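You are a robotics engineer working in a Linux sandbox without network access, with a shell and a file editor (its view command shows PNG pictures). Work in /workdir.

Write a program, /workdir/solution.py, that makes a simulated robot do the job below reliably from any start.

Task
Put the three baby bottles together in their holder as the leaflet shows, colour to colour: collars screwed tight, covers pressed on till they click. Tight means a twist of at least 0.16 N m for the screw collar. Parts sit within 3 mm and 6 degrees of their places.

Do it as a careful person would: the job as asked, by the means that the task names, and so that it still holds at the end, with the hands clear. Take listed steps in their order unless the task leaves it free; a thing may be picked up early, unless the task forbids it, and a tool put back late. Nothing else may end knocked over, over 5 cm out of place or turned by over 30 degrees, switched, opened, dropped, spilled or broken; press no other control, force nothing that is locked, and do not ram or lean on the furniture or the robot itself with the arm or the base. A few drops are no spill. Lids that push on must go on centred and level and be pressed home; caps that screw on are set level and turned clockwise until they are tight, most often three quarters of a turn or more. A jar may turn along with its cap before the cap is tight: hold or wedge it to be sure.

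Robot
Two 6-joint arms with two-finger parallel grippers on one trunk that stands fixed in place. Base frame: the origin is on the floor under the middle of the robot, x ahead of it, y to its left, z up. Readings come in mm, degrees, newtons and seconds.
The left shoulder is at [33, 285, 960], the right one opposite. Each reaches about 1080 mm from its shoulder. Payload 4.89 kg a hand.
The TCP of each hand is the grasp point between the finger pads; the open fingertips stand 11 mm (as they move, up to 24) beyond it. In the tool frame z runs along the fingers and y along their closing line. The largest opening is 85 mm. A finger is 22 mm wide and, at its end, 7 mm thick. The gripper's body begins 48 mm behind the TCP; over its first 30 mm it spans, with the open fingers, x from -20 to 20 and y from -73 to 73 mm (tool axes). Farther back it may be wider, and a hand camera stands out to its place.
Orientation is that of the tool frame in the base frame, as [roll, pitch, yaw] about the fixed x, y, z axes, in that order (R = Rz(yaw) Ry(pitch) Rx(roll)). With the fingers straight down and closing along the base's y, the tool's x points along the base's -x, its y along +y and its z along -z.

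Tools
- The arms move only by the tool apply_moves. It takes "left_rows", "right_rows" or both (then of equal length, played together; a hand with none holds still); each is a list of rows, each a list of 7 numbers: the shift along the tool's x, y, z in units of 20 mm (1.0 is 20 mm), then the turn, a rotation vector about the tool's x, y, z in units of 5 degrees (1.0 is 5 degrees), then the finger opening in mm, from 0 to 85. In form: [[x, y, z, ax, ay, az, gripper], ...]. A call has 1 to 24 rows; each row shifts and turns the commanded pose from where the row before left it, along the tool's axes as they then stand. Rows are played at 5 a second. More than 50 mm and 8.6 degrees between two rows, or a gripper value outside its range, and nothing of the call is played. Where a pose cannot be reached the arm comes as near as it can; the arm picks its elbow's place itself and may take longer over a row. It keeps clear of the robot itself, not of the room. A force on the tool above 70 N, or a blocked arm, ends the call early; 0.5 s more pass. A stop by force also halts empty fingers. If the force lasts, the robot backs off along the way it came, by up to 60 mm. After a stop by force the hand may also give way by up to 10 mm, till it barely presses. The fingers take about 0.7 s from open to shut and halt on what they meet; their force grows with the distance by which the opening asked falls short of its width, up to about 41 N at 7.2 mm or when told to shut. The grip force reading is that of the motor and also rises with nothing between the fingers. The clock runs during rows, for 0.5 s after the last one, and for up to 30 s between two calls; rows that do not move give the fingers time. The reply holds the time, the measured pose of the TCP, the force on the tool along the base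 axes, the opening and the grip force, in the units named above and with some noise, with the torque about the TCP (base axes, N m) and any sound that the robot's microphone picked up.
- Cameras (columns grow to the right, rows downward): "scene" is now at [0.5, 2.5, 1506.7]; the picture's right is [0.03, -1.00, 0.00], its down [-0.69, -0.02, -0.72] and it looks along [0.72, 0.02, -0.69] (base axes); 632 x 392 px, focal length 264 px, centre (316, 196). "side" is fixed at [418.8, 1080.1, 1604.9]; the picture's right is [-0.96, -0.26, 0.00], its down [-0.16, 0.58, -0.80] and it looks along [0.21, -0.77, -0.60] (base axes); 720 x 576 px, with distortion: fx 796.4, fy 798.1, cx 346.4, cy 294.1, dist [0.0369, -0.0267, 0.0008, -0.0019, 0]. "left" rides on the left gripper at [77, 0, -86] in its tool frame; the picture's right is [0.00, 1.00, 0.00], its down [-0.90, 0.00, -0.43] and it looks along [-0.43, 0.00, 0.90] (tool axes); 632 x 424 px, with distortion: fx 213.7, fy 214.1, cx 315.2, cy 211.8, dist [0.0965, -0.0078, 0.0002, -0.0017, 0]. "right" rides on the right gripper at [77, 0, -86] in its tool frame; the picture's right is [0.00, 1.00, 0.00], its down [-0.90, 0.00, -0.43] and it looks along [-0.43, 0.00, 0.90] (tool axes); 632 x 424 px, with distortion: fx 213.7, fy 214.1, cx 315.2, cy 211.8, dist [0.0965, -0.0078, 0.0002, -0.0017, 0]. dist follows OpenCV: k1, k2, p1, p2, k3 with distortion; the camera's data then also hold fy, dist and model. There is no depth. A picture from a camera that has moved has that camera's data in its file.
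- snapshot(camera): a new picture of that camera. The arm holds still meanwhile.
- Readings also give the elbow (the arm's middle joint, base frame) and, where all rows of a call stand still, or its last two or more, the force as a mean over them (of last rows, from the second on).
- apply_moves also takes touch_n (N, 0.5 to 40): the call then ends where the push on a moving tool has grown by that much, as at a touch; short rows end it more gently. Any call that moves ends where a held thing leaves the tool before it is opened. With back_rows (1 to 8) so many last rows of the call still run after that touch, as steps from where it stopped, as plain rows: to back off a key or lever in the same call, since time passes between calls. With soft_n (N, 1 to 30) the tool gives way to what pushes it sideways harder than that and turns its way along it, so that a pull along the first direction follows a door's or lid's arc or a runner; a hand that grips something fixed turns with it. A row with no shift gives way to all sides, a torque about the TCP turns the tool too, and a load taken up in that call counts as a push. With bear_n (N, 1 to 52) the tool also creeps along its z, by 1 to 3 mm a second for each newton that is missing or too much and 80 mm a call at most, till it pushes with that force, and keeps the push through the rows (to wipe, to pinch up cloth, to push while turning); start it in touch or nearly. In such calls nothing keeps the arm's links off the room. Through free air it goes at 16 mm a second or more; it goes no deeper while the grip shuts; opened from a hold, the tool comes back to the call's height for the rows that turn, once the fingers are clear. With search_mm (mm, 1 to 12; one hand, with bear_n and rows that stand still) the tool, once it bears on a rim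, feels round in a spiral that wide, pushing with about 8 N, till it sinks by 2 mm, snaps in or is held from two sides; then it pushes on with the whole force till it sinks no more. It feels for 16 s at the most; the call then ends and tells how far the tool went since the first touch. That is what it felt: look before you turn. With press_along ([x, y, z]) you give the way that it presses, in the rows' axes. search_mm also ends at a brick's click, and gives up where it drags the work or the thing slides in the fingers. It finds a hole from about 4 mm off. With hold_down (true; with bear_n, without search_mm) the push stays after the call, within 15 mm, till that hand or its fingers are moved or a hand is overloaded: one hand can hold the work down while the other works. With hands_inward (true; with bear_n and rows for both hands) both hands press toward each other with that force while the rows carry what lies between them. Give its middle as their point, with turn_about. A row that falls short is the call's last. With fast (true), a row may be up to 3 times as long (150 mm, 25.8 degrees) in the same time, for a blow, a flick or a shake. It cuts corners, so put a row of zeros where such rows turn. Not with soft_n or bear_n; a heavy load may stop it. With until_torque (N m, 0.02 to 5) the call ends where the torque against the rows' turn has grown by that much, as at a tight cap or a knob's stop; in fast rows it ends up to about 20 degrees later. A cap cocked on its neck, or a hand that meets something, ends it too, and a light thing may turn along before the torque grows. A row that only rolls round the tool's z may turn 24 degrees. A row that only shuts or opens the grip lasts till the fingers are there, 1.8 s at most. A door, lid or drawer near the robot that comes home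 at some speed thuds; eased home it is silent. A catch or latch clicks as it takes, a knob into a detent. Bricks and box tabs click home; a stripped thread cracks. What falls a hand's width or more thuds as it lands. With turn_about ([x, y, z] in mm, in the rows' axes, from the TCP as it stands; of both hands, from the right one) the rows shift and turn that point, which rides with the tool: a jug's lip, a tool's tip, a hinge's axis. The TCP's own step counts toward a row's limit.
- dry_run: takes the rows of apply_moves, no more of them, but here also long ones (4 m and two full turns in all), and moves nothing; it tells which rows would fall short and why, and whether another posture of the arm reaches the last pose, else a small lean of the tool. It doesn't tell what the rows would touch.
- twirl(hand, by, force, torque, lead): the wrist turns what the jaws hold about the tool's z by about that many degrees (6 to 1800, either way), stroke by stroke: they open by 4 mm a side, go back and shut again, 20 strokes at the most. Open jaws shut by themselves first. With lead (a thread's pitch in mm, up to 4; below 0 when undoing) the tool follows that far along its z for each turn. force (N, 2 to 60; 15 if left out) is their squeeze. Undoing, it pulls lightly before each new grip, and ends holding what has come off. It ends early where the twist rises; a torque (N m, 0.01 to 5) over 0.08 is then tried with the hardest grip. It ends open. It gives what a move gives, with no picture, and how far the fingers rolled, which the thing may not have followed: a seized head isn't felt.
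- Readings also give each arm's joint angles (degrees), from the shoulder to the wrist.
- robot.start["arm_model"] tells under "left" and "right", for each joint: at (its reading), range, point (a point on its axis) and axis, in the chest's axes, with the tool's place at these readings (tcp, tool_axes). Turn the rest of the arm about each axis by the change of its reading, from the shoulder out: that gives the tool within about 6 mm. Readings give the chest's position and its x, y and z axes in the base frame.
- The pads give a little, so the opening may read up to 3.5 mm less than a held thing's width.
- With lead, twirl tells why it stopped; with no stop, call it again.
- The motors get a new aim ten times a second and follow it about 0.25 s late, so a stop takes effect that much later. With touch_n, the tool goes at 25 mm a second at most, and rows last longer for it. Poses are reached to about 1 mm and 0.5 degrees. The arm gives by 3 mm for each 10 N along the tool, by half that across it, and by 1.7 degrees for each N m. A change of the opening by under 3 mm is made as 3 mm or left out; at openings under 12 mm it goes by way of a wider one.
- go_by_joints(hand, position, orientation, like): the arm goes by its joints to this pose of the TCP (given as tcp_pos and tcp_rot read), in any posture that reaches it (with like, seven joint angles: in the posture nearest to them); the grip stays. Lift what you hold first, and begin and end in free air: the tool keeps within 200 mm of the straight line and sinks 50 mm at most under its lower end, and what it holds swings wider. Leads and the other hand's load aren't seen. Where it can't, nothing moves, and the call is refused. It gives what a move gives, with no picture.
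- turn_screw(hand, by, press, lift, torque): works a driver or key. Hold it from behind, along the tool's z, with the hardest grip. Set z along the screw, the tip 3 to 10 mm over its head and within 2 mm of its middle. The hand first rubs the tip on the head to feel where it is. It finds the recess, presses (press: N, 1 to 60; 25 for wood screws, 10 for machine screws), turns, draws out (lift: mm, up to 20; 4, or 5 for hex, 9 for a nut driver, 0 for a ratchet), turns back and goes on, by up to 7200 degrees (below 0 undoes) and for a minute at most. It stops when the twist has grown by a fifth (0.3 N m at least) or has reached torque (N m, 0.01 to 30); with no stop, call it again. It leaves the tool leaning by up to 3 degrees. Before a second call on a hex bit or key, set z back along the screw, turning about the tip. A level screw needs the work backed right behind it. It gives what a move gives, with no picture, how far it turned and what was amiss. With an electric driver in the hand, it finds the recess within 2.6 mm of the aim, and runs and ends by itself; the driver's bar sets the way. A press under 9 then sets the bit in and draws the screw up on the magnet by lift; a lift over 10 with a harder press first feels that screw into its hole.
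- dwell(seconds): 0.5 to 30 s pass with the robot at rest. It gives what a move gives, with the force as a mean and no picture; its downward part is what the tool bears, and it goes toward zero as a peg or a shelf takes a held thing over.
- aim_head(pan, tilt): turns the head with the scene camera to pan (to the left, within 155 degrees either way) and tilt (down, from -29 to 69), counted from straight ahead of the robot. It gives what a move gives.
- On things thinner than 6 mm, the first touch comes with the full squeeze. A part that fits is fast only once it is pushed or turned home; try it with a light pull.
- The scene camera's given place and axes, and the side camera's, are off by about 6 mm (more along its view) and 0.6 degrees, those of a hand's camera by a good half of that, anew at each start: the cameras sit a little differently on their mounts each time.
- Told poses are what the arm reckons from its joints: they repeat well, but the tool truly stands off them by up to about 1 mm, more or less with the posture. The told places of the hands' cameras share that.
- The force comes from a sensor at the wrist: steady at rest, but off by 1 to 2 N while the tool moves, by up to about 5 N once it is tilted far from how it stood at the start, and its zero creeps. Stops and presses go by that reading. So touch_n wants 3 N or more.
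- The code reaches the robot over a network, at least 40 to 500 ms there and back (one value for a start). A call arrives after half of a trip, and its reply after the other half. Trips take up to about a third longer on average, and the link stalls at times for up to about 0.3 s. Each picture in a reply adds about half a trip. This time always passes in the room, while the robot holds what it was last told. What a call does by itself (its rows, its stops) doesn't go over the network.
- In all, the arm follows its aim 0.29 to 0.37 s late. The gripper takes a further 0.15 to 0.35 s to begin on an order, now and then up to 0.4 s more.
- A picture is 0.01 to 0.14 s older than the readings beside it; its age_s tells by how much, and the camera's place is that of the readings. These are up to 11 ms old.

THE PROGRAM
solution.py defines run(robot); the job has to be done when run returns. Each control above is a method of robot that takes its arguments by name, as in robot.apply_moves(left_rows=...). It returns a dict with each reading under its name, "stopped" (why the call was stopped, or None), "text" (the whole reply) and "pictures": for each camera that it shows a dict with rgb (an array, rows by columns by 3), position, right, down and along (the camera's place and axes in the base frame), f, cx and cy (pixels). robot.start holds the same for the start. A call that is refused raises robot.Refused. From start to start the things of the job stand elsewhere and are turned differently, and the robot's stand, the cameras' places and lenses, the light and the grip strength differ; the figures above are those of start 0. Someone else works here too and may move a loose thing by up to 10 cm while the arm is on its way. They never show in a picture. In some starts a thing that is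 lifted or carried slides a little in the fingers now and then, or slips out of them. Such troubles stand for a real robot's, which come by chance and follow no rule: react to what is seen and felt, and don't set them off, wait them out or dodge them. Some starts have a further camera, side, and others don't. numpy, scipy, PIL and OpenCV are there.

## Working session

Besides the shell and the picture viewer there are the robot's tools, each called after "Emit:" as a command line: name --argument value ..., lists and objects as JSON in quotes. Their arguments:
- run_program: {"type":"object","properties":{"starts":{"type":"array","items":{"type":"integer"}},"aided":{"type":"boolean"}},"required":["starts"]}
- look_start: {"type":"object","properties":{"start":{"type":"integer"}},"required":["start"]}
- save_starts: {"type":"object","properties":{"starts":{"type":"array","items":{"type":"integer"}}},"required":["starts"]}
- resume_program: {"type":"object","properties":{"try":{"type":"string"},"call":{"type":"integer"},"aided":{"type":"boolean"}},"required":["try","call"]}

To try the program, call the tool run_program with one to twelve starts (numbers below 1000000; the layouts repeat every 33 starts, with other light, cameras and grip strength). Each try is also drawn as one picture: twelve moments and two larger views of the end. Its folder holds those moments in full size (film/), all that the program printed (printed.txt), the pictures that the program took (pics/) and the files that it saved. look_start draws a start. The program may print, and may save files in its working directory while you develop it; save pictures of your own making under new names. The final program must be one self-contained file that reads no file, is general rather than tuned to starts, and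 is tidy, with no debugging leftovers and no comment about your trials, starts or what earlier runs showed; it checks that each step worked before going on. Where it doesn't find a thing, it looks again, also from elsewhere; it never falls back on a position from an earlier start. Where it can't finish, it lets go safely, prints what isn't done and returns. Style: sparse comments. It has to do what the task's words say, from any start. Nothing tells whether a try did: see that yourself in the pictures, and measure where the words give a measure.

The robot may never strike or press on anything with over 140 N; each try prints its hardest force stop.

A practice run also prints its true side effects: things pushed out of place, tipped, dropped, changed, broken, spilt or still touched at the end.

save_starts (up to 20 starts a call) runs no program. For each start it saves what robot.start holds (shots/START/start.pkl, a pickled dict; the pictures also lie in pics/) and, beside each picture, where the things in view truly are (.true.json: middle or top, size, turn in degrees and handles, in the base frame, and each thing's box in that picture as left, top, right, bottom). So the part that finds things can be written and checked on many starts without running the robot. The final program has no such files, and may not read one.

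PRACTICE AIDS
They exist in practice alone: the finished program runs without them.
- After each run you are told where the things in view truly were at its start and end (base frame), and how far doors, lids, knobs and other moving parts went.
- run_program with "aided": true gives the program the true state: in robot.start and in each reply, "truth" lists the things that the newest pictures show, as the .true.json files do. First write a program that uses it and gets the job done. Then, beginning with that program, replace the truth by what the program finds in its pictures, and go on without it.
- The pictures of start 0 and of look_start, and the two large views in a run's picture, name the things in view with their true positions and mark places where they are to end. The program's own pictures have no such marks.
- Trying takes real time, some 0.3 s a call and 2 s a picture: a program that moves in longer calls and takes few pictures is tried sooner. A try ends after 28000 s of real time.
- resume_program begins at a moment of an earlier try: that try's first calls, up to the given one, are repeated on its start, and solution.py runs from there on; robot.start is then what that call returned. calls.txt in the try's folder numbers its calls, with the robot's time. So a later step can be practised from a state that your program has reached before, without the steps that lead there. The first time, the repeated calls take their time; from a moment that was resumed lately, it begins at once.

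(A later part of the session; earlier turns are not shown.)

```bash
cd /workdir && cat parts/p6_plan.py parts/p7_scene.py parts/p8_arm.py
```

```text
# ---------------------------------------------------------------- the arms' geometry (the left one mirrors the right)

MIRROR = dict(left=np.array([1.0, -1.0, 1.0]), right=np.ones(3))
SHOULDER = np.array([60.0, -420.0, 960.0])
SIDESTEP, UPPER_ARM, FOREARM, WRIST, HAND_LENGTH = 134.0, 425.0, 392.0, 100.0, 242.0
JOINT_RANGE = np.array([[-100, 100], [-85, 105], [16, 150], [-55, 190], [22, 158], [-169, 169]])
TRAVEL_LEVEL = MAT + 112
PARKED = np.array([470.0, -540.0, 1130.0])
LENS, GAZE = np.array([77.0, 0.0, -86.0]), np.array([-0.43, 0.0, 0.9])
WRIST_BALL = 45 * np.array([-UP] + [heading(azimuth, tilt) for tilt in (95, 135) for azimuth in range(0, 360, 60)])


def arm_plane(swing):
    c, s = np.cos(swing), np.sin(swing)
    return np.stack([c, s, 0 * c], -1), np.stack([-s, c, 0 * c], -1)


def joints_for(hand, places, axes):
    """The joint angles for these tool poses; the arm stretches straight toward those beyond its reach."""
    flip = MIRROR[hand]
    x, z = axes[..., 0] * flip, axes[..., 2] * flip
    wrist = places * flip - HAND_LENGTH * z - SHOULDER
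    swing = np.arctan2(wrist[..., 1], wrist[..., 0]) - np.arcsin(SIDESTEP / np.maximum(norm(wrist[..., :2], axis=-1), SIDESTEP))
    out, side = arm_plane(swing)
    pitch = np.pi / 2 + np.arctan2(-(z * out).sum(-1), -z[..., 2])
    link = out * np.sin(pitch)[..., None] + UP * np.cos(pitch)[..., None]
    r, h = ((wrist - WRIST * link) * out).sum(-1), (wrist - WRIST * link)[..., 2]
    elbow = np.arccos(np.clip((r * r + h * h - UPPER_ARM ** 2 - FOREARM ** 2) / (2 * UPPER_ARM * FOREARM), -1, 1))
    lift = np.arctan2(r, h) - np.arctan2(FOREARM * np.sin(elbow), UPPER_ARM + FOREARM * np.cos(elbow))
    roll = np.arctan2((x * np.cross(link, z)).sum(-1), -(x * link).sum(-1))
    bend = np.arccos(np.clip((z * side).sum(-1), -1, 1))
    return np.degrees(np.stack([swing, lift, elbow, lift + elbow + np.pi / 2 - pitch, bend, roll], -1))


def pose_at(hand, joints):
    """The tool's places and axes at these joint angles, and points along the wrist and forearm."""
    swing, lift, elbow, nod, bend, roll = np.radians(np.moveaxis(joints, -1, 0))[..., None]
    out, side = arm_plane(swing[..., 0])
    pitch = lift + elbow + np.pi / 2 - nod
    upper, fore, link = (out * np.sin(a) + UP * np.cos(a) for a in (lift, lift + elbow, pitch))
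    z = np.cross(side, link) * np.sin(bend) + side * np.cos(bend)
    x = np.cross(link, z) * np.sin(roll) - link * np.cos(roll)
    end = SHOULDER + UPPER_ARM * upper + FOREARM * fore
    wrist = end + SIDESTEP * side + WRIST * link
    spine = ([wrist, wrist - 25 * z] + [wrist - k * link for k in (50, 110)] + [end + k * side for k in (-15, 35, 85)]
             + [end - k * fore for k in (60, 120, 180)])
    flip = MIRROR[hand]
    axes = np.stack([x * flip, np.cross(z * flip, x * flip), z * flip], -1)
    return (wrist + HAND_LENGTH * z) * flip, axes, np.stack(spine, -2) * flip


def within_range(joints):
    return ((joints >= JOINT_RANGE[:, 0]) & (joints <= JOINT_RANGE[:, 1])).all(-1)


def facing_down(yaw=0.0, lean=0.0):
    return turn(UP * yaw) @ turn([0, -lean, 0]) @ np.diag([-1.0, 1.0, -1.0])


def wound_back(hand, place):
    """The tool's axes, fingers down, from which the wrist can turn farthest clockwise."""
    return facing_down() @ turn(UP * (-160 - joints_for(hand, place, facing_down())[5] * MIRROR[hand][1]))


def pressing_poses(hand, spot, leans=(8, 16), sides=(0,)):
    """Tool poses that have the shut fingertips on the spot: upright, or leaning for more reach or room."""
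    x, y, _ = spot - SHOULDER * MIRROR[hand]
    yaw = np.degrees(np.arctan2(y, x))
    upright = [(facing_down(yaw + roll), 0) for roll in range(0, 360, 30)]
    leaning = [(facing_down(yaw + side, lean) @ turn(UP * 90 * way), 7 * way)
               for side in sides for lean in leans for way in (-1, 1)]
    return [(spot - axes @ [0, -edge, finger_reach(0)], axes) for axes, edge in upright + leaning]


# ---------------------------------------------------------------- keeping clear

class Obstacles:
    """A height map of what the hands must keep clear of, swollen by a series of margins."""
    MARGINS = (0, 2, 4, 6, 9, 13, 18, 24)
    AISLE = (-720, 860)

    def __init__(self, ground, heights):
        self.ground, self.heights = ground, heights
        discs = [cv2.getStructuringElement(cv2.MORPH_ELLIPSE, (margin // 2 * 2 + 1,) * 2) for margin in self.MARGINS]
        self.floors = np.dstack([np.int16(cv2.dilate(heights, disc) + margin + 0.5) for disc, margin in zip(discs, self.MARGINS)])

    def gap(self, hand, joints, carried):
        """The least room left round the arm, and the points that its tool carries, in each posture."""
        places, axes, spine = pose_at(hand, joints)
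        arm = (spine[:, :, None] + WRIST_BALL).reshape(len(joints), -1, 3)
        points = np.hstack([places[:, None] + carried[:, :3] @ axes.transpose(0, 2, 1), arm])
        extra = np.append(carried[:, 3], np.full(arm.shape[1], 10))
        cells = Table.cells(points)
        beside = np.append(-4, self.MARGINS)[(points[..., 2:] > self.floors[cells]).sum(-1)] - extra
        below = 4 * (points[..., 2] - self.ground[cells] - extra - 1)
        wall = np.minimum(points[..., 1] - self.AISLE[0], self.AISLE[1] - points[..., 1])
        other_hand = norm(spine - (PARKED + UP * 130) * MIRROR[hand] * [1, -1, 1], axis=2).min(1) - 240
        return np.minimum(np.minimum(np.minimum(beside, below), wall).min(1), other_hand)


def climb(hand, place, axes, rise):
    """Joint angles on the way straight up; at full stretch the hand draws in."""
    way = []
    for height in np.linspace(0, rise, int(np.ceil(rise / 30)) + 1):
        inward = unit((SHOULDER * MIRROR[hand] - place) * [1, 1, 0])
        choices = joints_for(hand, place + UP * height + np.outer(np.arange(0, 150, 3), inward), axes)
        way.append(choices[np.argmax(choices[:, 2] > JOINT_RANGE[2, 0] - 2)])
    return np.array(way)


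def crossing(hand, start, end):
    """Joint angles between two postures, spaced for one row each."""
    places, axes, _ = pose_at(hand, np.linspace(start, end, 21))
    turns = [norm(turn_of(a.T @ b)) for a, b in zip(axes, axes[1:])]
    return np.linspace(start, end, int(20 * max(norm(np.diff(places, axis=0), axis=1).max() / 40, max(turns) / 7.5)) + 2)


def route(hand, start, end, obstacles, carried):
    """The lowest clear way between two poses, as up to three legs: up, across and down."""
    ends = obstacles.gap(hand, np.array([joints_for(hand, *pose) for pose in (start, end)]), carried)
    lows = [place[2] + (carried[:, :3] @ axes[2]).min() for place, axes in (start, end)]
    lowest = max(min(lows), TRAVEL_LEVEL if norm(start[0] - end[0]) > 70 else 0)
    for level in sorted({lowest, max(lows + [lowest])} | {z for z in range(830, 1121, 30) if z > lowest}):
        up, down = (climb(hand, *pose, max(level - low, 0)) for pose, low in zip((start, end), lows))
        across = crossing(hand, up[-1], down[-1])
        wanted = 12 if len(across) > 3 else min(12, ends.min())
        if (obstacles.gap(hand, np.linspace(up[-1], down[-1], 3 * len(across)), carried).min() >= wanted
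                and all(obstacles.gap(hand, leg, carried).min() >= min(gap, 4) - 2 for leg, gap in zip((up, down), ends))):
            return [leg[1:] for leg in (up, across, down[::-1]) if len(leg) > 1]
    return None


# ---------------------------------------------------------------- choosing grips

# For each kind: from which end the grip is measured (1: foot), how far the fingers stay from that end, and the width there.
# The first grip is the one to assemble with; the others serve to lay a part down another way.
GRIPS = dict(bottle=[(1, 54, 51), (1, 24, 51), (-1, 34, 51)], vent=[(1, 73, 20), (-1, 26, 8), (1, 34, 8)],
             teat=[(1, 4.5, 28), (1, 28, 11)], collar=[(1, 3, 49), (-1, 7, 49)], cover=[(1, 7, 49), (-1, 26, 49)],
             ring=[(1, 5, 58)])
LOOK_RISE = 80.0


def way_out(axes):
    """The steepest direction that runs between the pads."""
    return unit(UP - axes[..., 1] * axes[..., 2, 1:2])


class Hold:
    """How a part lies in the hand: its foot and axis in the tool's frame."""

    def __init__(self, kind, end, clear, width, slant):
        self.kind, self.width, self.slant, self.taken_at = kind, width, slant, 0.0
        along, side = heading(0, 180 - slant), np.copysign(1, slant)
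        beyond = min(np.interp(abs(slant), [0, 15, 30, 45, 60, 90], [-11, -6, -2, 0, 2, 7]), width / 2)
        corner = np.array([-11 * side, 0, finger_reach(width)])
        origin = corner - beyond * side * heading(0, 90 - slant) - clear * along
        self.foot, self.axis = origin + along * SHAPES[kind].top * (end < 0), along * end

    def points(self):
        skin = Thing(self.kind, None, self.foot, self.axis).skin(6)
        return np.column_stack([skin, np.zeros(len(skin))])

    def fits(self):
        x, y, z, _ = self.points().T
        fouls_pad = (abs(x) < 12) & (abs(y) > self.width / 2 + 2) & (z < finger_reach(self.width) + 1)
        return not (fouls_pad | (abs(x) < 24) & (z < -40)).any()

    def poses(self, thing):
        """The tool poses, all round the part's axis, that have the part where the thing is."""
        level = np.cross(UP, thing.axis) if 0.5 < thing.tilt < 179.5 else np.array([0.0, 1.0, 0.0])
        spins = turn(np.outer(np.arange(0, 360, 15), UP))
        axes = frame_with(thing.axis, level) @ spins @ frame_with(self.axis, np.array([0.0, 1.0, 0.0])).T
        return thing.foot - axes @ self.foot, axes

    def pose_near(self, thing, axes):
        """The tool pose, turned least from these axes, that has the part where the thing is."""
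        now = axes @ self.axis
        axes = turn(unit(np.cross(now, thing.axis)) * angle_between(now, thing.axis)) @ axes
        return thing.foot - axes @ self.foot, axes


def holds(kind, assembling):
    every = [Hold(kind, *grip, slant) for grip in GRIPS[kind][:1 if assembling else None] for slant in range(-90, 91, 15)]
    return [hold for hold in every if hold.fits()]


def appraise(arm, places, axes, obstacles, carried, rise):
    """The cost of working at each pose, coming from rise above it; infinite where that can't be done."""
    joints = joints_for(arm.hand, places, axes)
    above = joints_for(arm.hand, places + way_out(axes) * rise, axes)
    lean = np.degrees(np.arccos(np.clip(-axes[:, 2, 2], -1, 1)))
    usable = within_range(joints) & within_range(above) & (abs(joints - above)[:, 5] < 90) & (lean < 80) & (abs(axes[:, 2, 1]) < 0.52)
    gap = np.full(len(places), -1.0)
    if usable.any():
        gap[usable] = np.minimum(obstacles.gap(arm.hand, joints[usable], carried),
                                 obstacles.gap(arm.hand, (2 * joints + above)[usable] / 3, carried))
    cost = (0.4 * np.maximum(10 - gap, 0) ** 2 + (lean / 25) ** 2 + (4 * axes[:, 2, 1]) ** 2 + ((joints[:, 4] - 90) / 30) ** 2
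            + 4 * ramp(above[:, 2], 45, 16) + 3 * ramp(joints[:, 0], 25, 60) + abs(joints - arm.joints).max(1) / 90)
    return np.where(gap >= 2, cost, np.inf)


class Stop:
    """The cheapest way for the arm to have its hand at the thing, with the fingers open by one of the spreads."""

    def __init__(self, arm, hold, thing, obstacles, spreads, rise):
        self.arm, self.hold, self.thing, self.obstacles, self.rise = arm, hold, thing, obstacles, rise
        places, axes = hold.poses(thing)
        costs = np.array([appraise(arm, places, axes, obstacles, hand_points(hold.width + spread, hold.width), rise) + 6 * k
                          for k, spread in enumerate(spreads)])
        k, n = np.unravel_index(costs.argmin(), costs.shape)
        self.cost, self.place, self.axes, self.opening = costs[k, n], places[n], axes[n], hold.width + spreads[k]
        self.above = self.place + way_out(self.axes) * rise


def connected(pick, put):
    """Whether there is a clear way to the pick, and with the load on to the put."""
    hand, start, end = pick.arm.hand, (pick.above, pick.axes), (put.above, put.axes)
    loaded = np.vstack([hand_points(pick.hold.width, pick.hold.width), pick.hold.points()])
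    return (route(hand, (PARKED * MIRROR[hand], facing_down()), start, pick.obstacles, hand_points(pick.opening, pick.opening))
            and route(hand, start, end, pick.obstacles, loaded))


def plans(arms, part, around, goals, assembling):
    """Ways to take the part and bring it to one of the goals (thing, obstacles, rise): (cost, pick, put), cheapest first."""
    found = []
    for arm, hold in itertools.product(arms, holds(part.kind, assembling)):
        pick = Stop(arm, hold, part, around, (20, 9), LOOK_RISE)
        for goal, obstacles, rise in goals if pick.cost < np.inf else ():
            put = Stop(arm, hold, goal, obstacles, (12,), rise)
            if put.cost < np.inf:
                awkward = abs(hold.slant) / 8 + 2 * (hold.slant != 0) + 2 * arm.failures[part.kind, part.colour, hold.slant]
                found.append((pick.cost + put.cost + awkward, pick, put))
    return (plan for plan in sorted(found, key=lambda plan: plan[0]) if connected(*plan[1:]))


def viewpoints(arm, spot, obstacles):
    """Tool poses from which the hand's camera sees the spot from different sides, in the order to visit them."""
    outward = unit((spot - SHOULDER * MIRROR[arm.hand]) * [1, 1, 0])
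    found = []
    for side in range(0, 360, 90):
        axes = np.array([turn(np.cross(outward, UP) * lean) @ facing_down(side + yaw) for lean in (0, 15, 30) for yaw in (0, -20, 20)])
        places = spot - axes @ (LENS + 290 * GAZE)
        cost = appraise(arm, places, axes, obstacles, hand_points(85, 85) + [0, 0, 0, 8], 0)
        if cost.min() < np.inf:
            found.append((places[cost.argmin()], axes[cost.argmin()]))
    return sorted(found, key=lambda pose: joints_for(arm.hand, *pose)[5])


# ---------------------------------------------------------------- what is where

ORDER = ('bottle', 'vent', 'teat', 'collar', 'cover')
SET_DOWN = dict(bottle=PLATE, vent=PLATE + 34, teat=PLATE + 104, collar=PLATE + 96, cover=PLATE + 107)
HOME = dict(SET_DOWN, collar=PLATE + 91, cover=PLATE + 105)
HOVER = dict(bottle=50, vent=83, teat=45, collar=62, cover=52)
DROPS_IN = dict(bottle=11, vent=8, teat=17, collar=3.5, cover=3.5)
# Tilts at which a part may be let go on the table, each with the tilt that it then comes to rest at.
LAID_AT = dict(bottle={0: 0, 90: 90}, vent={77: 77}, teat={0: 0, 32: 0, 114: 114}, collar={0: 0, 40: 0, 88: 90, 180: 180},
               cover={0: 0, 25: 0, 91: 93, 180: 180})
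HOLDER_SIZE = (256, 88)
EASY_REACH = 882.0
DEAD_END = 1000.0


def colour_of(kind, bottle):
    return dict(vent='blue', teat='beige').get(kind, bottle)


def resting(part, spot, axis):
    """The part with that axis, just above the spot."""
    thing = Thing(part.kind, part.colour, spot - axis * part.shape.top / 2, axis)
    thing.foot[2] += spot[2] + 1 - thing.lowest
    return thing


RINGS = [('ring', colour) for colour in COLOURS]
PARTS = [(kind, colour_of(kind, colour)) for kind in ORDER for colour in COLOURS]


class Scene:
    """The table, the loose parts, and for each colour the stack of ring and parts in the holder."""

    def __init__(self, table, things):
        self.table = table
        self.stacks = {t.colour: [t] for t in things if t.kind == 'ring'}
        self.loose = [t for t in things if t.kind != 'ring']
        self.unsure = []

    @property
    def built(self):
        return [thing for stack in self.stacks.values() for thing in stack]

    @property
    def things(self):
        return self.built + self.loose + self.table.pegs

    @property
    def missing(self):
        known = collections.Counter((thing.kind, thing.colour) for thing in self.things)
        return list((collections.Counter(PARTS) - known).elements())

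    @property
    def holder_yaw(self):
        x, y, _ = self.stacks['yellow'][0].foot - self.stacks['green'][0].foot
        return np.degrees(np.arctan2(y, x))

    def waiting_for(self, kind):
        return [colour for colour, stack in self.stacks.items() if len(stack) == ORDER.index(kind) + 1]

    def seat(self, kind, colour):
        return Thing(kind, colour_of(kind, colour), np.append(self.stacks[colour][-1].foot[:2], SET_DOWN[kind]))

    def obstacles(self, without=()):
        table = self.table
        plate = table.covered(self.stacks['pink'][0].foot, self.holder_yaw, HOLDER_SIZE)
        heights = np.where(table.fixed > MAT, table.fixed, np.float32(0))
        for spot in self.unsure:
            heights = np.maximum(heights, np.float32(MAT + 104) * (norm(table.spots - spot[:2], axis=2) < 170))
        for thing in self.things:
            if thing not in without:
                skin = thing.skin(1.5)
                np.maximum.at(heights, Table.cells(skin), np.float32(skin[:, 2]))
        return Obstacles(cv2.dilate(np.where(plate, np.float32(PLATE), table.ground), np.ones((3, 3))), heights)

    def goal(self, kind, colour, part):
        return self.seat(kind, colour), self.obstacles(self.stacks[colour][1:] + [part]), HOVER[kind]

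    def free_spots(self, obstacles, near, count=5):
        """Level places with room round them, the roomiest and nearest first."""
        level = cv2.morphologyEx(obstacles.ground, cv2.MORPH_GRADIENT, np.ones((3, 3))) == 0
        room = ndimage.distance_transform_edt(level & (obstacles.heights == 0) & (self.table.inland > 30)) * Table.STEP
        worth = np.where(room > 45, np.minimum(room, 90) - norm(self.table.spots - near[:2], axis=2) / 25, -np.inf)
        worth -= np.maximum(self.table.spots[..., 0] - 780, 0) / 3
        spots = []
        while len(spots) < count and worth.max() > -np.inf:
            cell = np.unravel_index(worth.argmax(), worth.shape)
            spots.append(np.append(self.table.spots[cell], obstacles.ground[cell]))
            worth[norm(self.table.spots - spots[-1][:2], axis=2) < 90] = -np.inf
        return spots

    def lay_downs(self, part, obstacles, tilt):
        """Goals that have the part touch down on a free spot with its axis at that tilt."""
        return [(resting(part, spot, heading(azimuth, tilt)), obstacles, 50)
                for spot in self.free_spots(obstacles, part.heart) for azimuth in (range(0, 360, 45) if tilt % 180 else [0])]

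    def around(self, part):
        """The obstacles to taking the part: all but itself and a stack that it sits on."""
        under = [t for stack in self.stacks.values() if norm((part.heart - stack[0].foot)[:2]) < 25 for t in stack]
        return self.obstacles([part] + under)

    def detour(self, arms, part, seats):
        """The best way to lay the part down elsewhere, if possible such that it can be brought to a seat from there."""
        around, best, onward = self.around(part), (np.inf, None, None), {}
        for tilt, rest in LAID_AT[part.kind].items():
            for cost, pick, put in plans(arms, part, around, self.lay_downs(part, around, tilt), False):
                if cost >= best[0] or best[0] >= DEAD_END and len(onward) > 60:
                    break
                if put.thing not in onward:
                    laid, spot = put.thing, np.append(put.thing.middle[:2], put.thing.lowest - 1)
                    laid = resting(part, spot, heading(np.degrees(np.arctan2(laid.axis[1], laid.axis[0])), rest))
                    onward[put.thing] = next(plans(arms, laid, around, seats, True), [DEAD_END + rest])[0]
                    best = min(best, (cost + onward[put.thing], pick, put), key=lambda way: way[0])
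            if best[0] < DEAD_END:
                break
        return best if best[1] else None

    def way_into_open(self, part):
        """The level shift that draws the part best away from what stands round it."""
        around, table = self.around(part), self.table
        free = (around.heights == 0) & (around.ground < part.lowest + 5) & (table.inland > 0)
        room = np.minimum(ndimage.distance_transform_edt(free) * Table.STEP, 90) - np.maximum(table.spots[..., 0] - 820, 0) / 2
        shifts = [heading(azimuth) * 60 for azimuth in range(0, 360, 15)]
        return max(shifts, key=lambda shift: table.at(room, part.heart + np.outer([0.2, 0.4, 0.7, 1], shift)) @ [3, 2, 1, 1])

    def shifted_holder(self, shift):
        return np.vstack([ring.foot + shift + turn(UP * self.holder_yaw) @ [x, y, 0] for ring in self.stacks['pink'][:1]
                          for x in np.linspace(-0.5, 0.5, 65) * HOLDER_SIZE[0] for y in np.linspace(-0.5, 0.5, 23) * HOLDER_SIZE[1]])

    def holder_shift(self):
        """The least shift over the free table that brings every ring within easy reach of an arm."""
        shoulders = np.array([SHOULDER * MIRROR[hand] for hand in HANDS])
        rings = np.array([stack[0].foot for stack in self.stacks.values()])
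        taken = (self.obstacles(self.built).floors[..., 2] > TABLE) | (cv2.dilate(self.table.ground, np.ones((5, 5))) > TABLE)
        choices = []
        for azimuth in range(120, 241, 10):
            for distance in range(0, 49, 4):
                shift = heading(azimuth) * distance
                if distance and self.table.at(taken, self.shifted_holder(shift)).sum() > self.table.at(taken, self.shifted_holder(0)).sum():
                    break
                farthest = norm((rings[:, None] + shift - shoulders)[..., :2], axis=2).min(1).max()
                choices.append((10 * max(farthest - EASY_REACH, 0) + distance, shift))
        return min(choices, key=lambda choice: choice[0])[1]


# ---------------------------------------------------------------- moving an arm

class Mishap(Exception):
    """A step didn't go as planned."""


class Arm:
    def __init__(self, robot, hand):
        self.robot, self.hand = robot, hand
        self.camera = Camera()
        self.opening = 85.0
        self.hold = self.part = None
        self.failures = collections.Counter()
        self.read(robot.start)

    def read(self, reply):
        self.place, angles, self.width, self.force, self.moment = (
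            np.array(reply[f'{self.hand}_{name}'], float) for name in ('tcp_pos', 'tcp_rot', 'width', 'force', 'moment'))
        self.axes = Rotation.from_euler('xyz', angles, degrees=True).as_matrix()
        self.joints = joints_for(self.hand, self.place, self.axes)
        self.stopped, self.text = reply['stopped'], reply['text']
        DBG.reply(self, reply)  # DEV

    def carried(self):
        width = round(float(self.width))
        points = hand_points(max(width, round(self.opening)), width)
        return points if self.hold is None else np.vstack([points, self.hold.points()])

    def load(self):
        """The held part, where it is now."""
        self.part.foot, self.part.axis = self.place + self.axes @ self.hold.foot, self.axes @ self.hold.axis
        return self.part

    def play(self, poses, **options):
        """Moves through the poses, one row each, and tells whether something stopped it."""
        rows, place, axes = [], self.place, self.axes
        for next_place, next_axes in poses:
            step = np.append(axes.T @ (next_place - place) / 20, turn_of(axes.T @ next_axes) / 5)
            rows.append(step.tolist() + [float(self.opening)])
            place, axes = next_place, next_axes
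        for first in range(0, len(rows), 24):
            try:
                self.read(self.robot.apply_moves(**{f'{self.hand}_rows': rows[first:first + 24]}, **options))
            except self.robot.Refused as refusal:
                raise Mishap(f'a move was refused ({refusal})')
            if self.stopped:
                break
        stopped = self.stopped
        if self.hold is not None and 'left the tool' in (stopped or ''):
            self.read(self.robot.dwell(seconds=1))
        if self.hold is not None and self.opening < self.hold.width and self.width < self.opening + 1.2:
            self.load()
            self.hold = None
            raise Mishap(f'the {self.part.kind} slipped out of the fingers')
        return bool(stopped)

    def line(self, place, axes, step, start=None):
        """Poses along the straight way there, at most step apart."""
        start, start_axes = start or (self.place, self.axes)
        twist = turn_of(axes @ start_axes.T)
        count = int(max(norm(place - start) / step, norm(twist) / 6)) + 1
        return [(start + (place - start) * k / count, turn(twist * k / count) @ start_axes) for k in range(1, count + 1)]

    def follow(self, poses):
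        if self.play(poses + poses[-1:]) or norm(self.place - poses[-1][0]) > 8:
            raise Mishap(f'the {self.hand} arm was held up')

    def reach(self, place, axes):
        """Goes straight there through free air, and corrects what is left."""
        for _ in range(3):
            if norm(place - self.place) > 0.35 or norm(turn_of(axes @ self.axes.T)) > 0.3:
                self.follow(self.line(place, axes, 25))

    def roll_to(self, axes):
        """Turns the wrist the way that keeps it within its range."""
        joints = joints_for(self.hand, self.place, axes)
        count = int(abs(joints - self.joints)[5] / 20)
        if count:
            self.follow(list(zip(*pose_at(self.hand, np.linspace(self.joints, joints, count + 2)[1:])[:2])))

    def rise(self, height, way=UP):
        goal, axes = self.place + way * height, self.axes
        self.play(self.line(goal, axes, 15) + [(goal, axes)])
        if norm(goal - self.place) > 5:  # after pressing, the first part of the way only takes the push off
            self.follow(self.line(goal, axes, 15))

    def feel(self, place, axes, force, slow=0.0):
        """Goes straight there until it touches something, the last stretch slowly; tells whether it touched."""
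        before = place - unit(place - self.place) * min(slow, norm(place - self.place))
        poses = self.line(before, axes, 5 if slow else 10) + self.line(place, axes, 1.5, (before, axes))
        return self.play(poses, touch_n=force)

    def grip(self, opening):
        self.opening = min(opening, 85.0)
        self.play([(self.place, self.axes)])

    def bear(self, force, rows=3):
        self.play([(self.place, self.axes)] * rows, bear_n=force, press_along=(-UP @ self.axes).tolist())

    def look(self):
        picture = self.robot.snapshot(camera=self.hand)
        DBG.picture(self, picture)  # DEV
        return View(picture['pictures'][self.hand], self.camera, (self.place, self.axes), float(self.width))
```

```bash
cd /workdir && sed -n 1,300p parts/p9_job.py
```

```text
# ---------------------------------------------------------------- the job

# Poses of the right hand over the table (place, yaw, lean); the left hand takes their mirror images.
SURVEY = [((640, -315, 1030), 0, 0), ((690, -225, 1000), -70, 0), ((620, -185, 960), -10, 10), ((830, -285, 1040), 10, 10),
          ((640, -425, 980), 70, 0), ((740, -315, 1030), 150, 0)]
TABLE_MIDDLE = np.array([0.0, 45.0, 0.0])
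TEAT_SQUEEZE = 9.0
# Grips for screwing (height of the fingertips, width), and strokes (grip, press, turn). Only the step bears a hard press.
COLLAR_BODY, COLLAR_STEP, COLLAR_OPENING, PITCH = (3.0, 49.0), (14.6, 45.0), 62.0, 3.3
STROKES = [(COLLAR_BODY, 11, 320), (COLLAR_STEP, 35, 280), (COLLAR_STEP, 35, 280), (COLLAR_STEP, 48, 200)]
STOP_TWIST, TIGHT_TWIST, LEAST_TURN = 0.28, 0.22, 250.0
PROBES = [(0, 0), (2.5, 0), (-2.5, 0), (0, 2), (0, -2)]
ATTEMPTS = 20


class Job:
    def __init__(self, robot):
        self.arms = [Arm(robot, hand) for hand in HANDS]
        self.scene = None
        self.fastened, self.inspected = set(), set()
        self.turns, self.stalls = collections.Counter(), collections.Counter()

    # ---- getting about

    def obstacles(self, without=()):
        if self.scene is None:
            return Obstacles(np.full(Table.SIZE, 880, np.float32), np.zeros(Table.SIZE, np.float32))
        return self.scene.obstacles(without)

    def travel(self, arm, place, axes, alone=True):
        for other in self.arms:
            if alone and other is not arm:
                self.park(other)
        legs = route(arm.hand, (arm.place, arm.axes), (place, axes), self.obstacles([arm.part]), arm.carried())
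        if legs is None:
            raise Mishap(f'the {arm.hand} arm has no clear way')
        for leg in legs:
            arm.follow(list(zip(*pose_at(arm.hand, leg)[:2])))

    def park(self, arm):
        if norm(arm.place - PARKED * MIRROR[arm.hand]) > 20:
            self.travel(arm, PARKED * MIRROR[arm.hand], facing_down(), alone=False)

    # ---- looking

    def sweep(self):
        """Pictures of the whole table from the free hands."""
        views = []
        for arm in self.arms:
            if arm.hold is None:
                flip, own, arm.opening = MIRROR[arm.hand], [], 85.0
                for place, yaw, lean in SURVEY:
                    self.travel(arm, place * flip + TABLE_MIDDLE, facing_down(yaw * flip[1], lean))
                    own.append(arm.look())
                balance(own)
                views += own
        return views

    def look_around(self, spot):
        """Pictures of one spot from several sides."""
        obstacles, views = self.obstacles(), []
        free = sorted((arm for arm in self.arms if arm.hold is None), key=lambda arm: norm(arm.place - spot))
        arm, poses = max(((arm, viewpoints(arm, spot, obstacles)) for arm in free), key=lambda choice: len(choice[1]))
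        arm.opening = 85.0
        for pose in poses:
            self.travel(arm, *pose)
            views.append(arm.look())
        return views

    def survey(self):
        views = self.sweep()
        table = Table(views)
        calibrate(find(views, RINGS + PARTS[-6:], table, thorough=False), views, table, (6, 4, 3, 2))
        table = Table(views)
        things = find(views, RINGS + PARTS, table)
        if sum(thing.kind == 'ring' for thing in things) < 3:
            views += self.look_around(np.append(table.spots[table.ground == MAT].mean(0), 870))
            things = find(views, RINGS + PARTS, table)
        if sum(thing.kind == 'ring' for thing in things) < 3:
            raise Mishap('the holder was not found')
        calibrate(things, views, table, (3, 2, 2))
        self.scene = Scene(table, things)
        DBG.note('survey', self, len(things), [arm.camera.mount for arm in self.arms])  # DEV

    def hunt(self, views=()):
        """Looks all over the table and on the stacks for the parts whose place isn't known."""
        scene, views = self.scene, list(views) + self.sweep()
        scene.loose += find(views, scene.missing, scene.table, scene.things)
        for y in (0, -330, 330):
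            if scene.missing:
                close = self.look_around(np.append(scene.stacks['pink'][0].foot[:2] + [0, y], MAT + 20))
                for colour, stack in scene.stacks.items():
                    due = ORDER[min(len(stack), len(ORDER)) - 1]
                    if y == 0 and (due, colour_of(due, colour)) in scene.missing:
                        self.sight_on_stack(close, scene.seat(due, colour), colour)
                views += close
        if scene.missing:
            scene.loose += find(views, scene.missing, scene.table, scene.things, raised=25)
        DBG.note('search', self, 'hunt', scene.missing)  # DEV

    def search(self, part):
        """Looks for a part that isn't where it was, and for what it may have knocked: round that place, then everywhere."""
        scene, spot = self.scene, np.append(part.heart[:2], MAT + 30)
        scene.loose = [thing for thing in scene.loose if thing is not part]
        scene.unsure = [spot]
        views, lost = self.look_around(spot), [part]
        for thing in [thing for thing in scene.loose if norm(thing.heart - spot) < 200]:
            trial = thing.copy()
            fit([trial], views, (3, 2), NUDGED, [other for other in scene.things if other is not thing])
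            DBG.fitted('review', views[-1], thing, trial)  # DEV
            if trial.seen > 40 and trial.score < 0.6 * SURE[thing.kind] or norm(trial.heart - thing.heart) > 4:
                scene.loose.remove(thing)
                lost.append(thing)
        for colour, stack in scene.stacks.items():
            if norm((stack[0].foot - spot)[:2]) < 60 and part in lost and self.sight_on_stack(views, part, colour):
                lost.remove(part)
        if lost:
            area = np.clip(spot[:2] + [[-220], [220]], *WORK_AREA)
            found = find(views, [(thing.kind, thing.colour) for thing in lost], scene.table, scene.things, area, raised=10)
            scene.loose += found
            DBG.note('search', self, len(lost), found)  # DEV
            if len(found) < len(lost):
                self.hunt(views)
        scene.unsure = []

    def sight_on_stack(self, views, part, colour):
        """Whether the part is on that stack; it joins the stack if it belongs there and sits properly."""
        scene = self.scene
        seat, trials = scene.seat(part.kind, colour), []
        for lift in (0, 6, 12, 18):
            trials.append(Thing(part.kind, part.colour, seat.foot + UP * lift))
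            fit(trials[-1:], views, (5, 4, 3, 2), FREE, scene.things)
            if trials[-1].score > 0.8 * SURE[part.kind]:
                break
        best = max(trials, key=lambda trial: trial.score)
        DBG.fitted('placed', views[-1], seat, best)  # DEV
        if best.score < 0.55 * SURE[part.kind]:
            return False
        off = best.heart - seat.heart
        seated = norm(off[:2]) < 3.5 and abs(off[2]) < 5.5 and best.tilt < 7
        if seated and colour in scene.waiting_for(part.kind) and seat.colour == part.colour:
            scene.stacks[colour].append(seat)
        elif len(views) > 1:
            scene.loose.append(best)
        return seated or len(views) > 1

    def review(self, view, target):
        """Refines the target's place, and returns the loose parts near it that are no longer where they were."""
        scene, gone = self.scene, []
        for thing in scene.loose:
            if norm(thing.heart - target.heart) > 240:
                continue
            trial = thing.copy()
            others = [other for other in scene.things if other is not thing]
            fit([trial], [view], (4, 3, 2), STANDING / 2 if thing.tilt < 0.1 else NUDGED, others)
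            DBG.fitted('review' if thing is not target else 'target', view, thing, trial)  # DEV
            if trial.seen > 30 and trial.score < (0.5 if thing is target else 0.3) * SURE[thing.kind]:
                gone.append(thing)
            elif thing is target:
                thing.foot, thing.axis = trial.foot, trial.axis
        return gone

    def sight_hold(self, arm, view):
        """Measures how the part lies in the fingers; tells whether that could be made out."""
        part = arm.load()
        best = fit_held(part, view)
        DBG.fitted('hold', view, part, best, arm.axes)  # DEV
        if best.score < 0.35 * SURE[part.kind]:
            return False
        arm.hold.foot, arm.hold.axis = arm.axes.T @ (best.foot - arm.place), arm.axes.T @ best.axis
        return True

    def sight_holder(self, view, colour, hiding=()):
        """Follows the holder's drift, then that of one stack within its ring; tells whether the holder is still there."""
        scene = self.scene
        others, stack = scene.things + list(hiding), scene.stacks[colour]
        before = stack[-1].copy()
        if fit(scene.built, [view], (6, 4, 2), SLIDING, others) < 0.25 and stack[0].seen > 30:
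            DBG.fitted('holder lost', view, before, stack[-1], group=scene.built)  # DEV
            self.find_holder()
            return False
        fit(stack[1:] or stack, [view], (2.5, 1.5), STANDING * [0.2, 0.2, 1, 1, 1, 1], others)
        # A flat view says little about the distance along it.
        sight = unit(stack[-1].heart - view.eye)
        along = unit(sight * [1, 1, 0])
        doubtful = along * ((stack[-1].foot - before.foot) @ along) * ramp(-sight[2], 0.8, 0.4)
        for thing in scene.built:
            thing.foot = thing.foot - doubtful
        DBG.fitted('holder', view, before, stack[-1], group=scene.built)  # DEV
        return True

    def find_holder(self):
        scene = self.scene
        middle = scene.stacks['pink'][0].foot
        scene.unsure = [middle]
        views = self.look_around(middle + UP * 30)
        scene.unsure = []
        rings = find(views, RINGS, scene.table, scene.loose, np.clip(middle[:2] + [[-230], [230]], *WORK_AREA), thorough=False)
        if len(rings) > 1:
            new, old = (np.array([ring.foot for ring in row]) for row in (rings, [scene.stacks[r.colour][0] for r in rings]))
            yaw = np.degrees(np.angle(complex(*(new[0] - new[1])[:2]) / complex(*(old[0] - old[1])[:2])))
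            for thing in scene.built:
                thing.move(np.append((new - old).mean(0) * [1, 1, 0], UP * yaw), old.mean(0))
        fit(scene.built, views, (6, 4, 2), SLIDING, scene.things)

    # ---- taking and putting

    def grasp(self, thing, pick):
        """Comes down from above and shuts the fingers on the thing; tells whether they hold it."""
        arm, hold = pick.arm, pick.hold
        place, axes = hold.pose_near(thing, pick.axes)
        arm.reach(place + way_out(axes) * (pick.rise - 10), axes)
        arm.feel(place, axes, 5)
        DBG.note('at part', self, arm.place - place, arm.stopped)  # DEV
        if norm(arm.place - place) < 4:
            arm.grip(hold.width - TEAT_SQUEEZE if thing.kind == 'teat' else 0.0)
            DBG.note('gripped', self, arm.width, arm.force)  # DEV
            if max(arm.opening + 1.2, 0.85 * hold.width - 4) < arm.width < hold.width + 4:
                return True
            arm.grip(pick.opening)
        arm.rise(pick.rise, way_out(axes))
        return False

    def take(self, part, pick):
        arm, hold = pick.arm, pick.hold
        arm.opening = pick.opening
        self.travel(arm, pick.above, pick.axes)
        gone = self.review(arm.look(), part)
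        for thing in gone:
            self.search(thing)
        if gone:
            raise Mishap(f'a {gone[0].kind} has been moved')
        if not self.grasp(part, pick):
            self.search(part)
            raise Mishap(f'the fingers missed the {part.kind}')
        self.scene.loose.remove(part)
        arm.hold, arm.part, hold.taken_at = hold, part, part.tilt
        hold.foot = arm.axes.T @ (part.foot - arm.place) * [1, 0, 1]
        arm.rise(pick.rise, way_out(arm.axes))

    def let_go(self, arm, height):
        part, width = arm.load(), arm.hold.width
        arm.hold = None
        arm.grip(width + 12)
        arm.rise(height)
        arm.part = None
        return part

    def hover(self, arm, goal, colour=None):
        """Brings the held part right over goal(); returns the tool's pose with the part down there."""
        for _ in range(4):
            thing, obstacles, rise = goal()
            put = Stop(arm, arm.hold, thing, obstacles, (12,), rise)
            if put.cost == np.inf:
                break
            self.travel(arm, put.above, put.axes)
            view = arm.look()
            if not self.sight_hold(arm, view) and colour:
                break
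            if colour and not self.sight_holder(view, colour, [arm.load()]):
                continue
            place, axes = arm.hold.pose_near(goal()[0], arm.axes)
            if norm(place - put.place) < 6 and norm(turn_of(axes @ put.axes.T)) < 5:
                arm.reach(place + UP * (rise - 8), axes)
                return place, axes
        raise Mishap(f'the {arm.part.kind} lies badly in the fingers')

    def insert(self, arm, colour):
        scene, kind = self.scene, arm.part.kind
        for along, across in PROBES:
            place, axes = self.hover(arm, lambda: scene.goal(kind, colour, arm.part), colour)
            aside = axes[:, 1] * across + np.cross(UP, axes[:, 1]) * along
            place = place + aside
            arm.reach(arm.place + aside, axes)
            arm.feel(place - UP * 5, axes, 5, slow=20 if kind == 'teat' else 11)
            DBG.note('lowered', self, arm.place - place, arm.stopped, arm.force, arm.width)  # DEV
            if kind == 'teat' and arm.place[2] - place[2] < DROPS_IN[kind]:
                # The flattened teat is tight on the vent's knob: let it spring back, and push its flange down.
                arm.feel(place, axes, 12, slow=20)
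                DBG.note('pushed', self, arm.place - place, arm.stopped, arm.force, arm.width)  # DEV
                arm.grip(30)
                arm.feel(place - UP * 5, axes, 5, slow=20)
                DBG.note('caged', self, arm.place - place, arm.stopped, arm.force, arm.width)  # DEV
                break
            if arm.place[2] - place[2] < DROPS_IN[kind]:
                break
            arm.rise(place[2] + HOVER[kind] - arm.place[2])
        else:
            raise Mishap(f'the {kind} would not go into place')
        part = self.let_go(arm, HOVER[kind] + 10)
        if kind in ('collar', 'cover'):  # these are checked by feel as they are fastened
            return scene.stacks[colour].append(scene.seat(kind, colour))
        if angle_between(arm.axes[:, 2], -UP) > 20:
            for pose in sorted(viewpoints(arm, part.heart, self.obstacles()), key=lambda pose: norm(turn_of(pose[1] @ arm.axes.T)))[:1]:
                self.travel(arm, *pose)
        view = arm.look()
        if self.sight_holder(view, colour, [scene.seat(kind, colour)]) and self.sight_on_stack([view], part, colour):
            self.sight_holder(view, colour)
```

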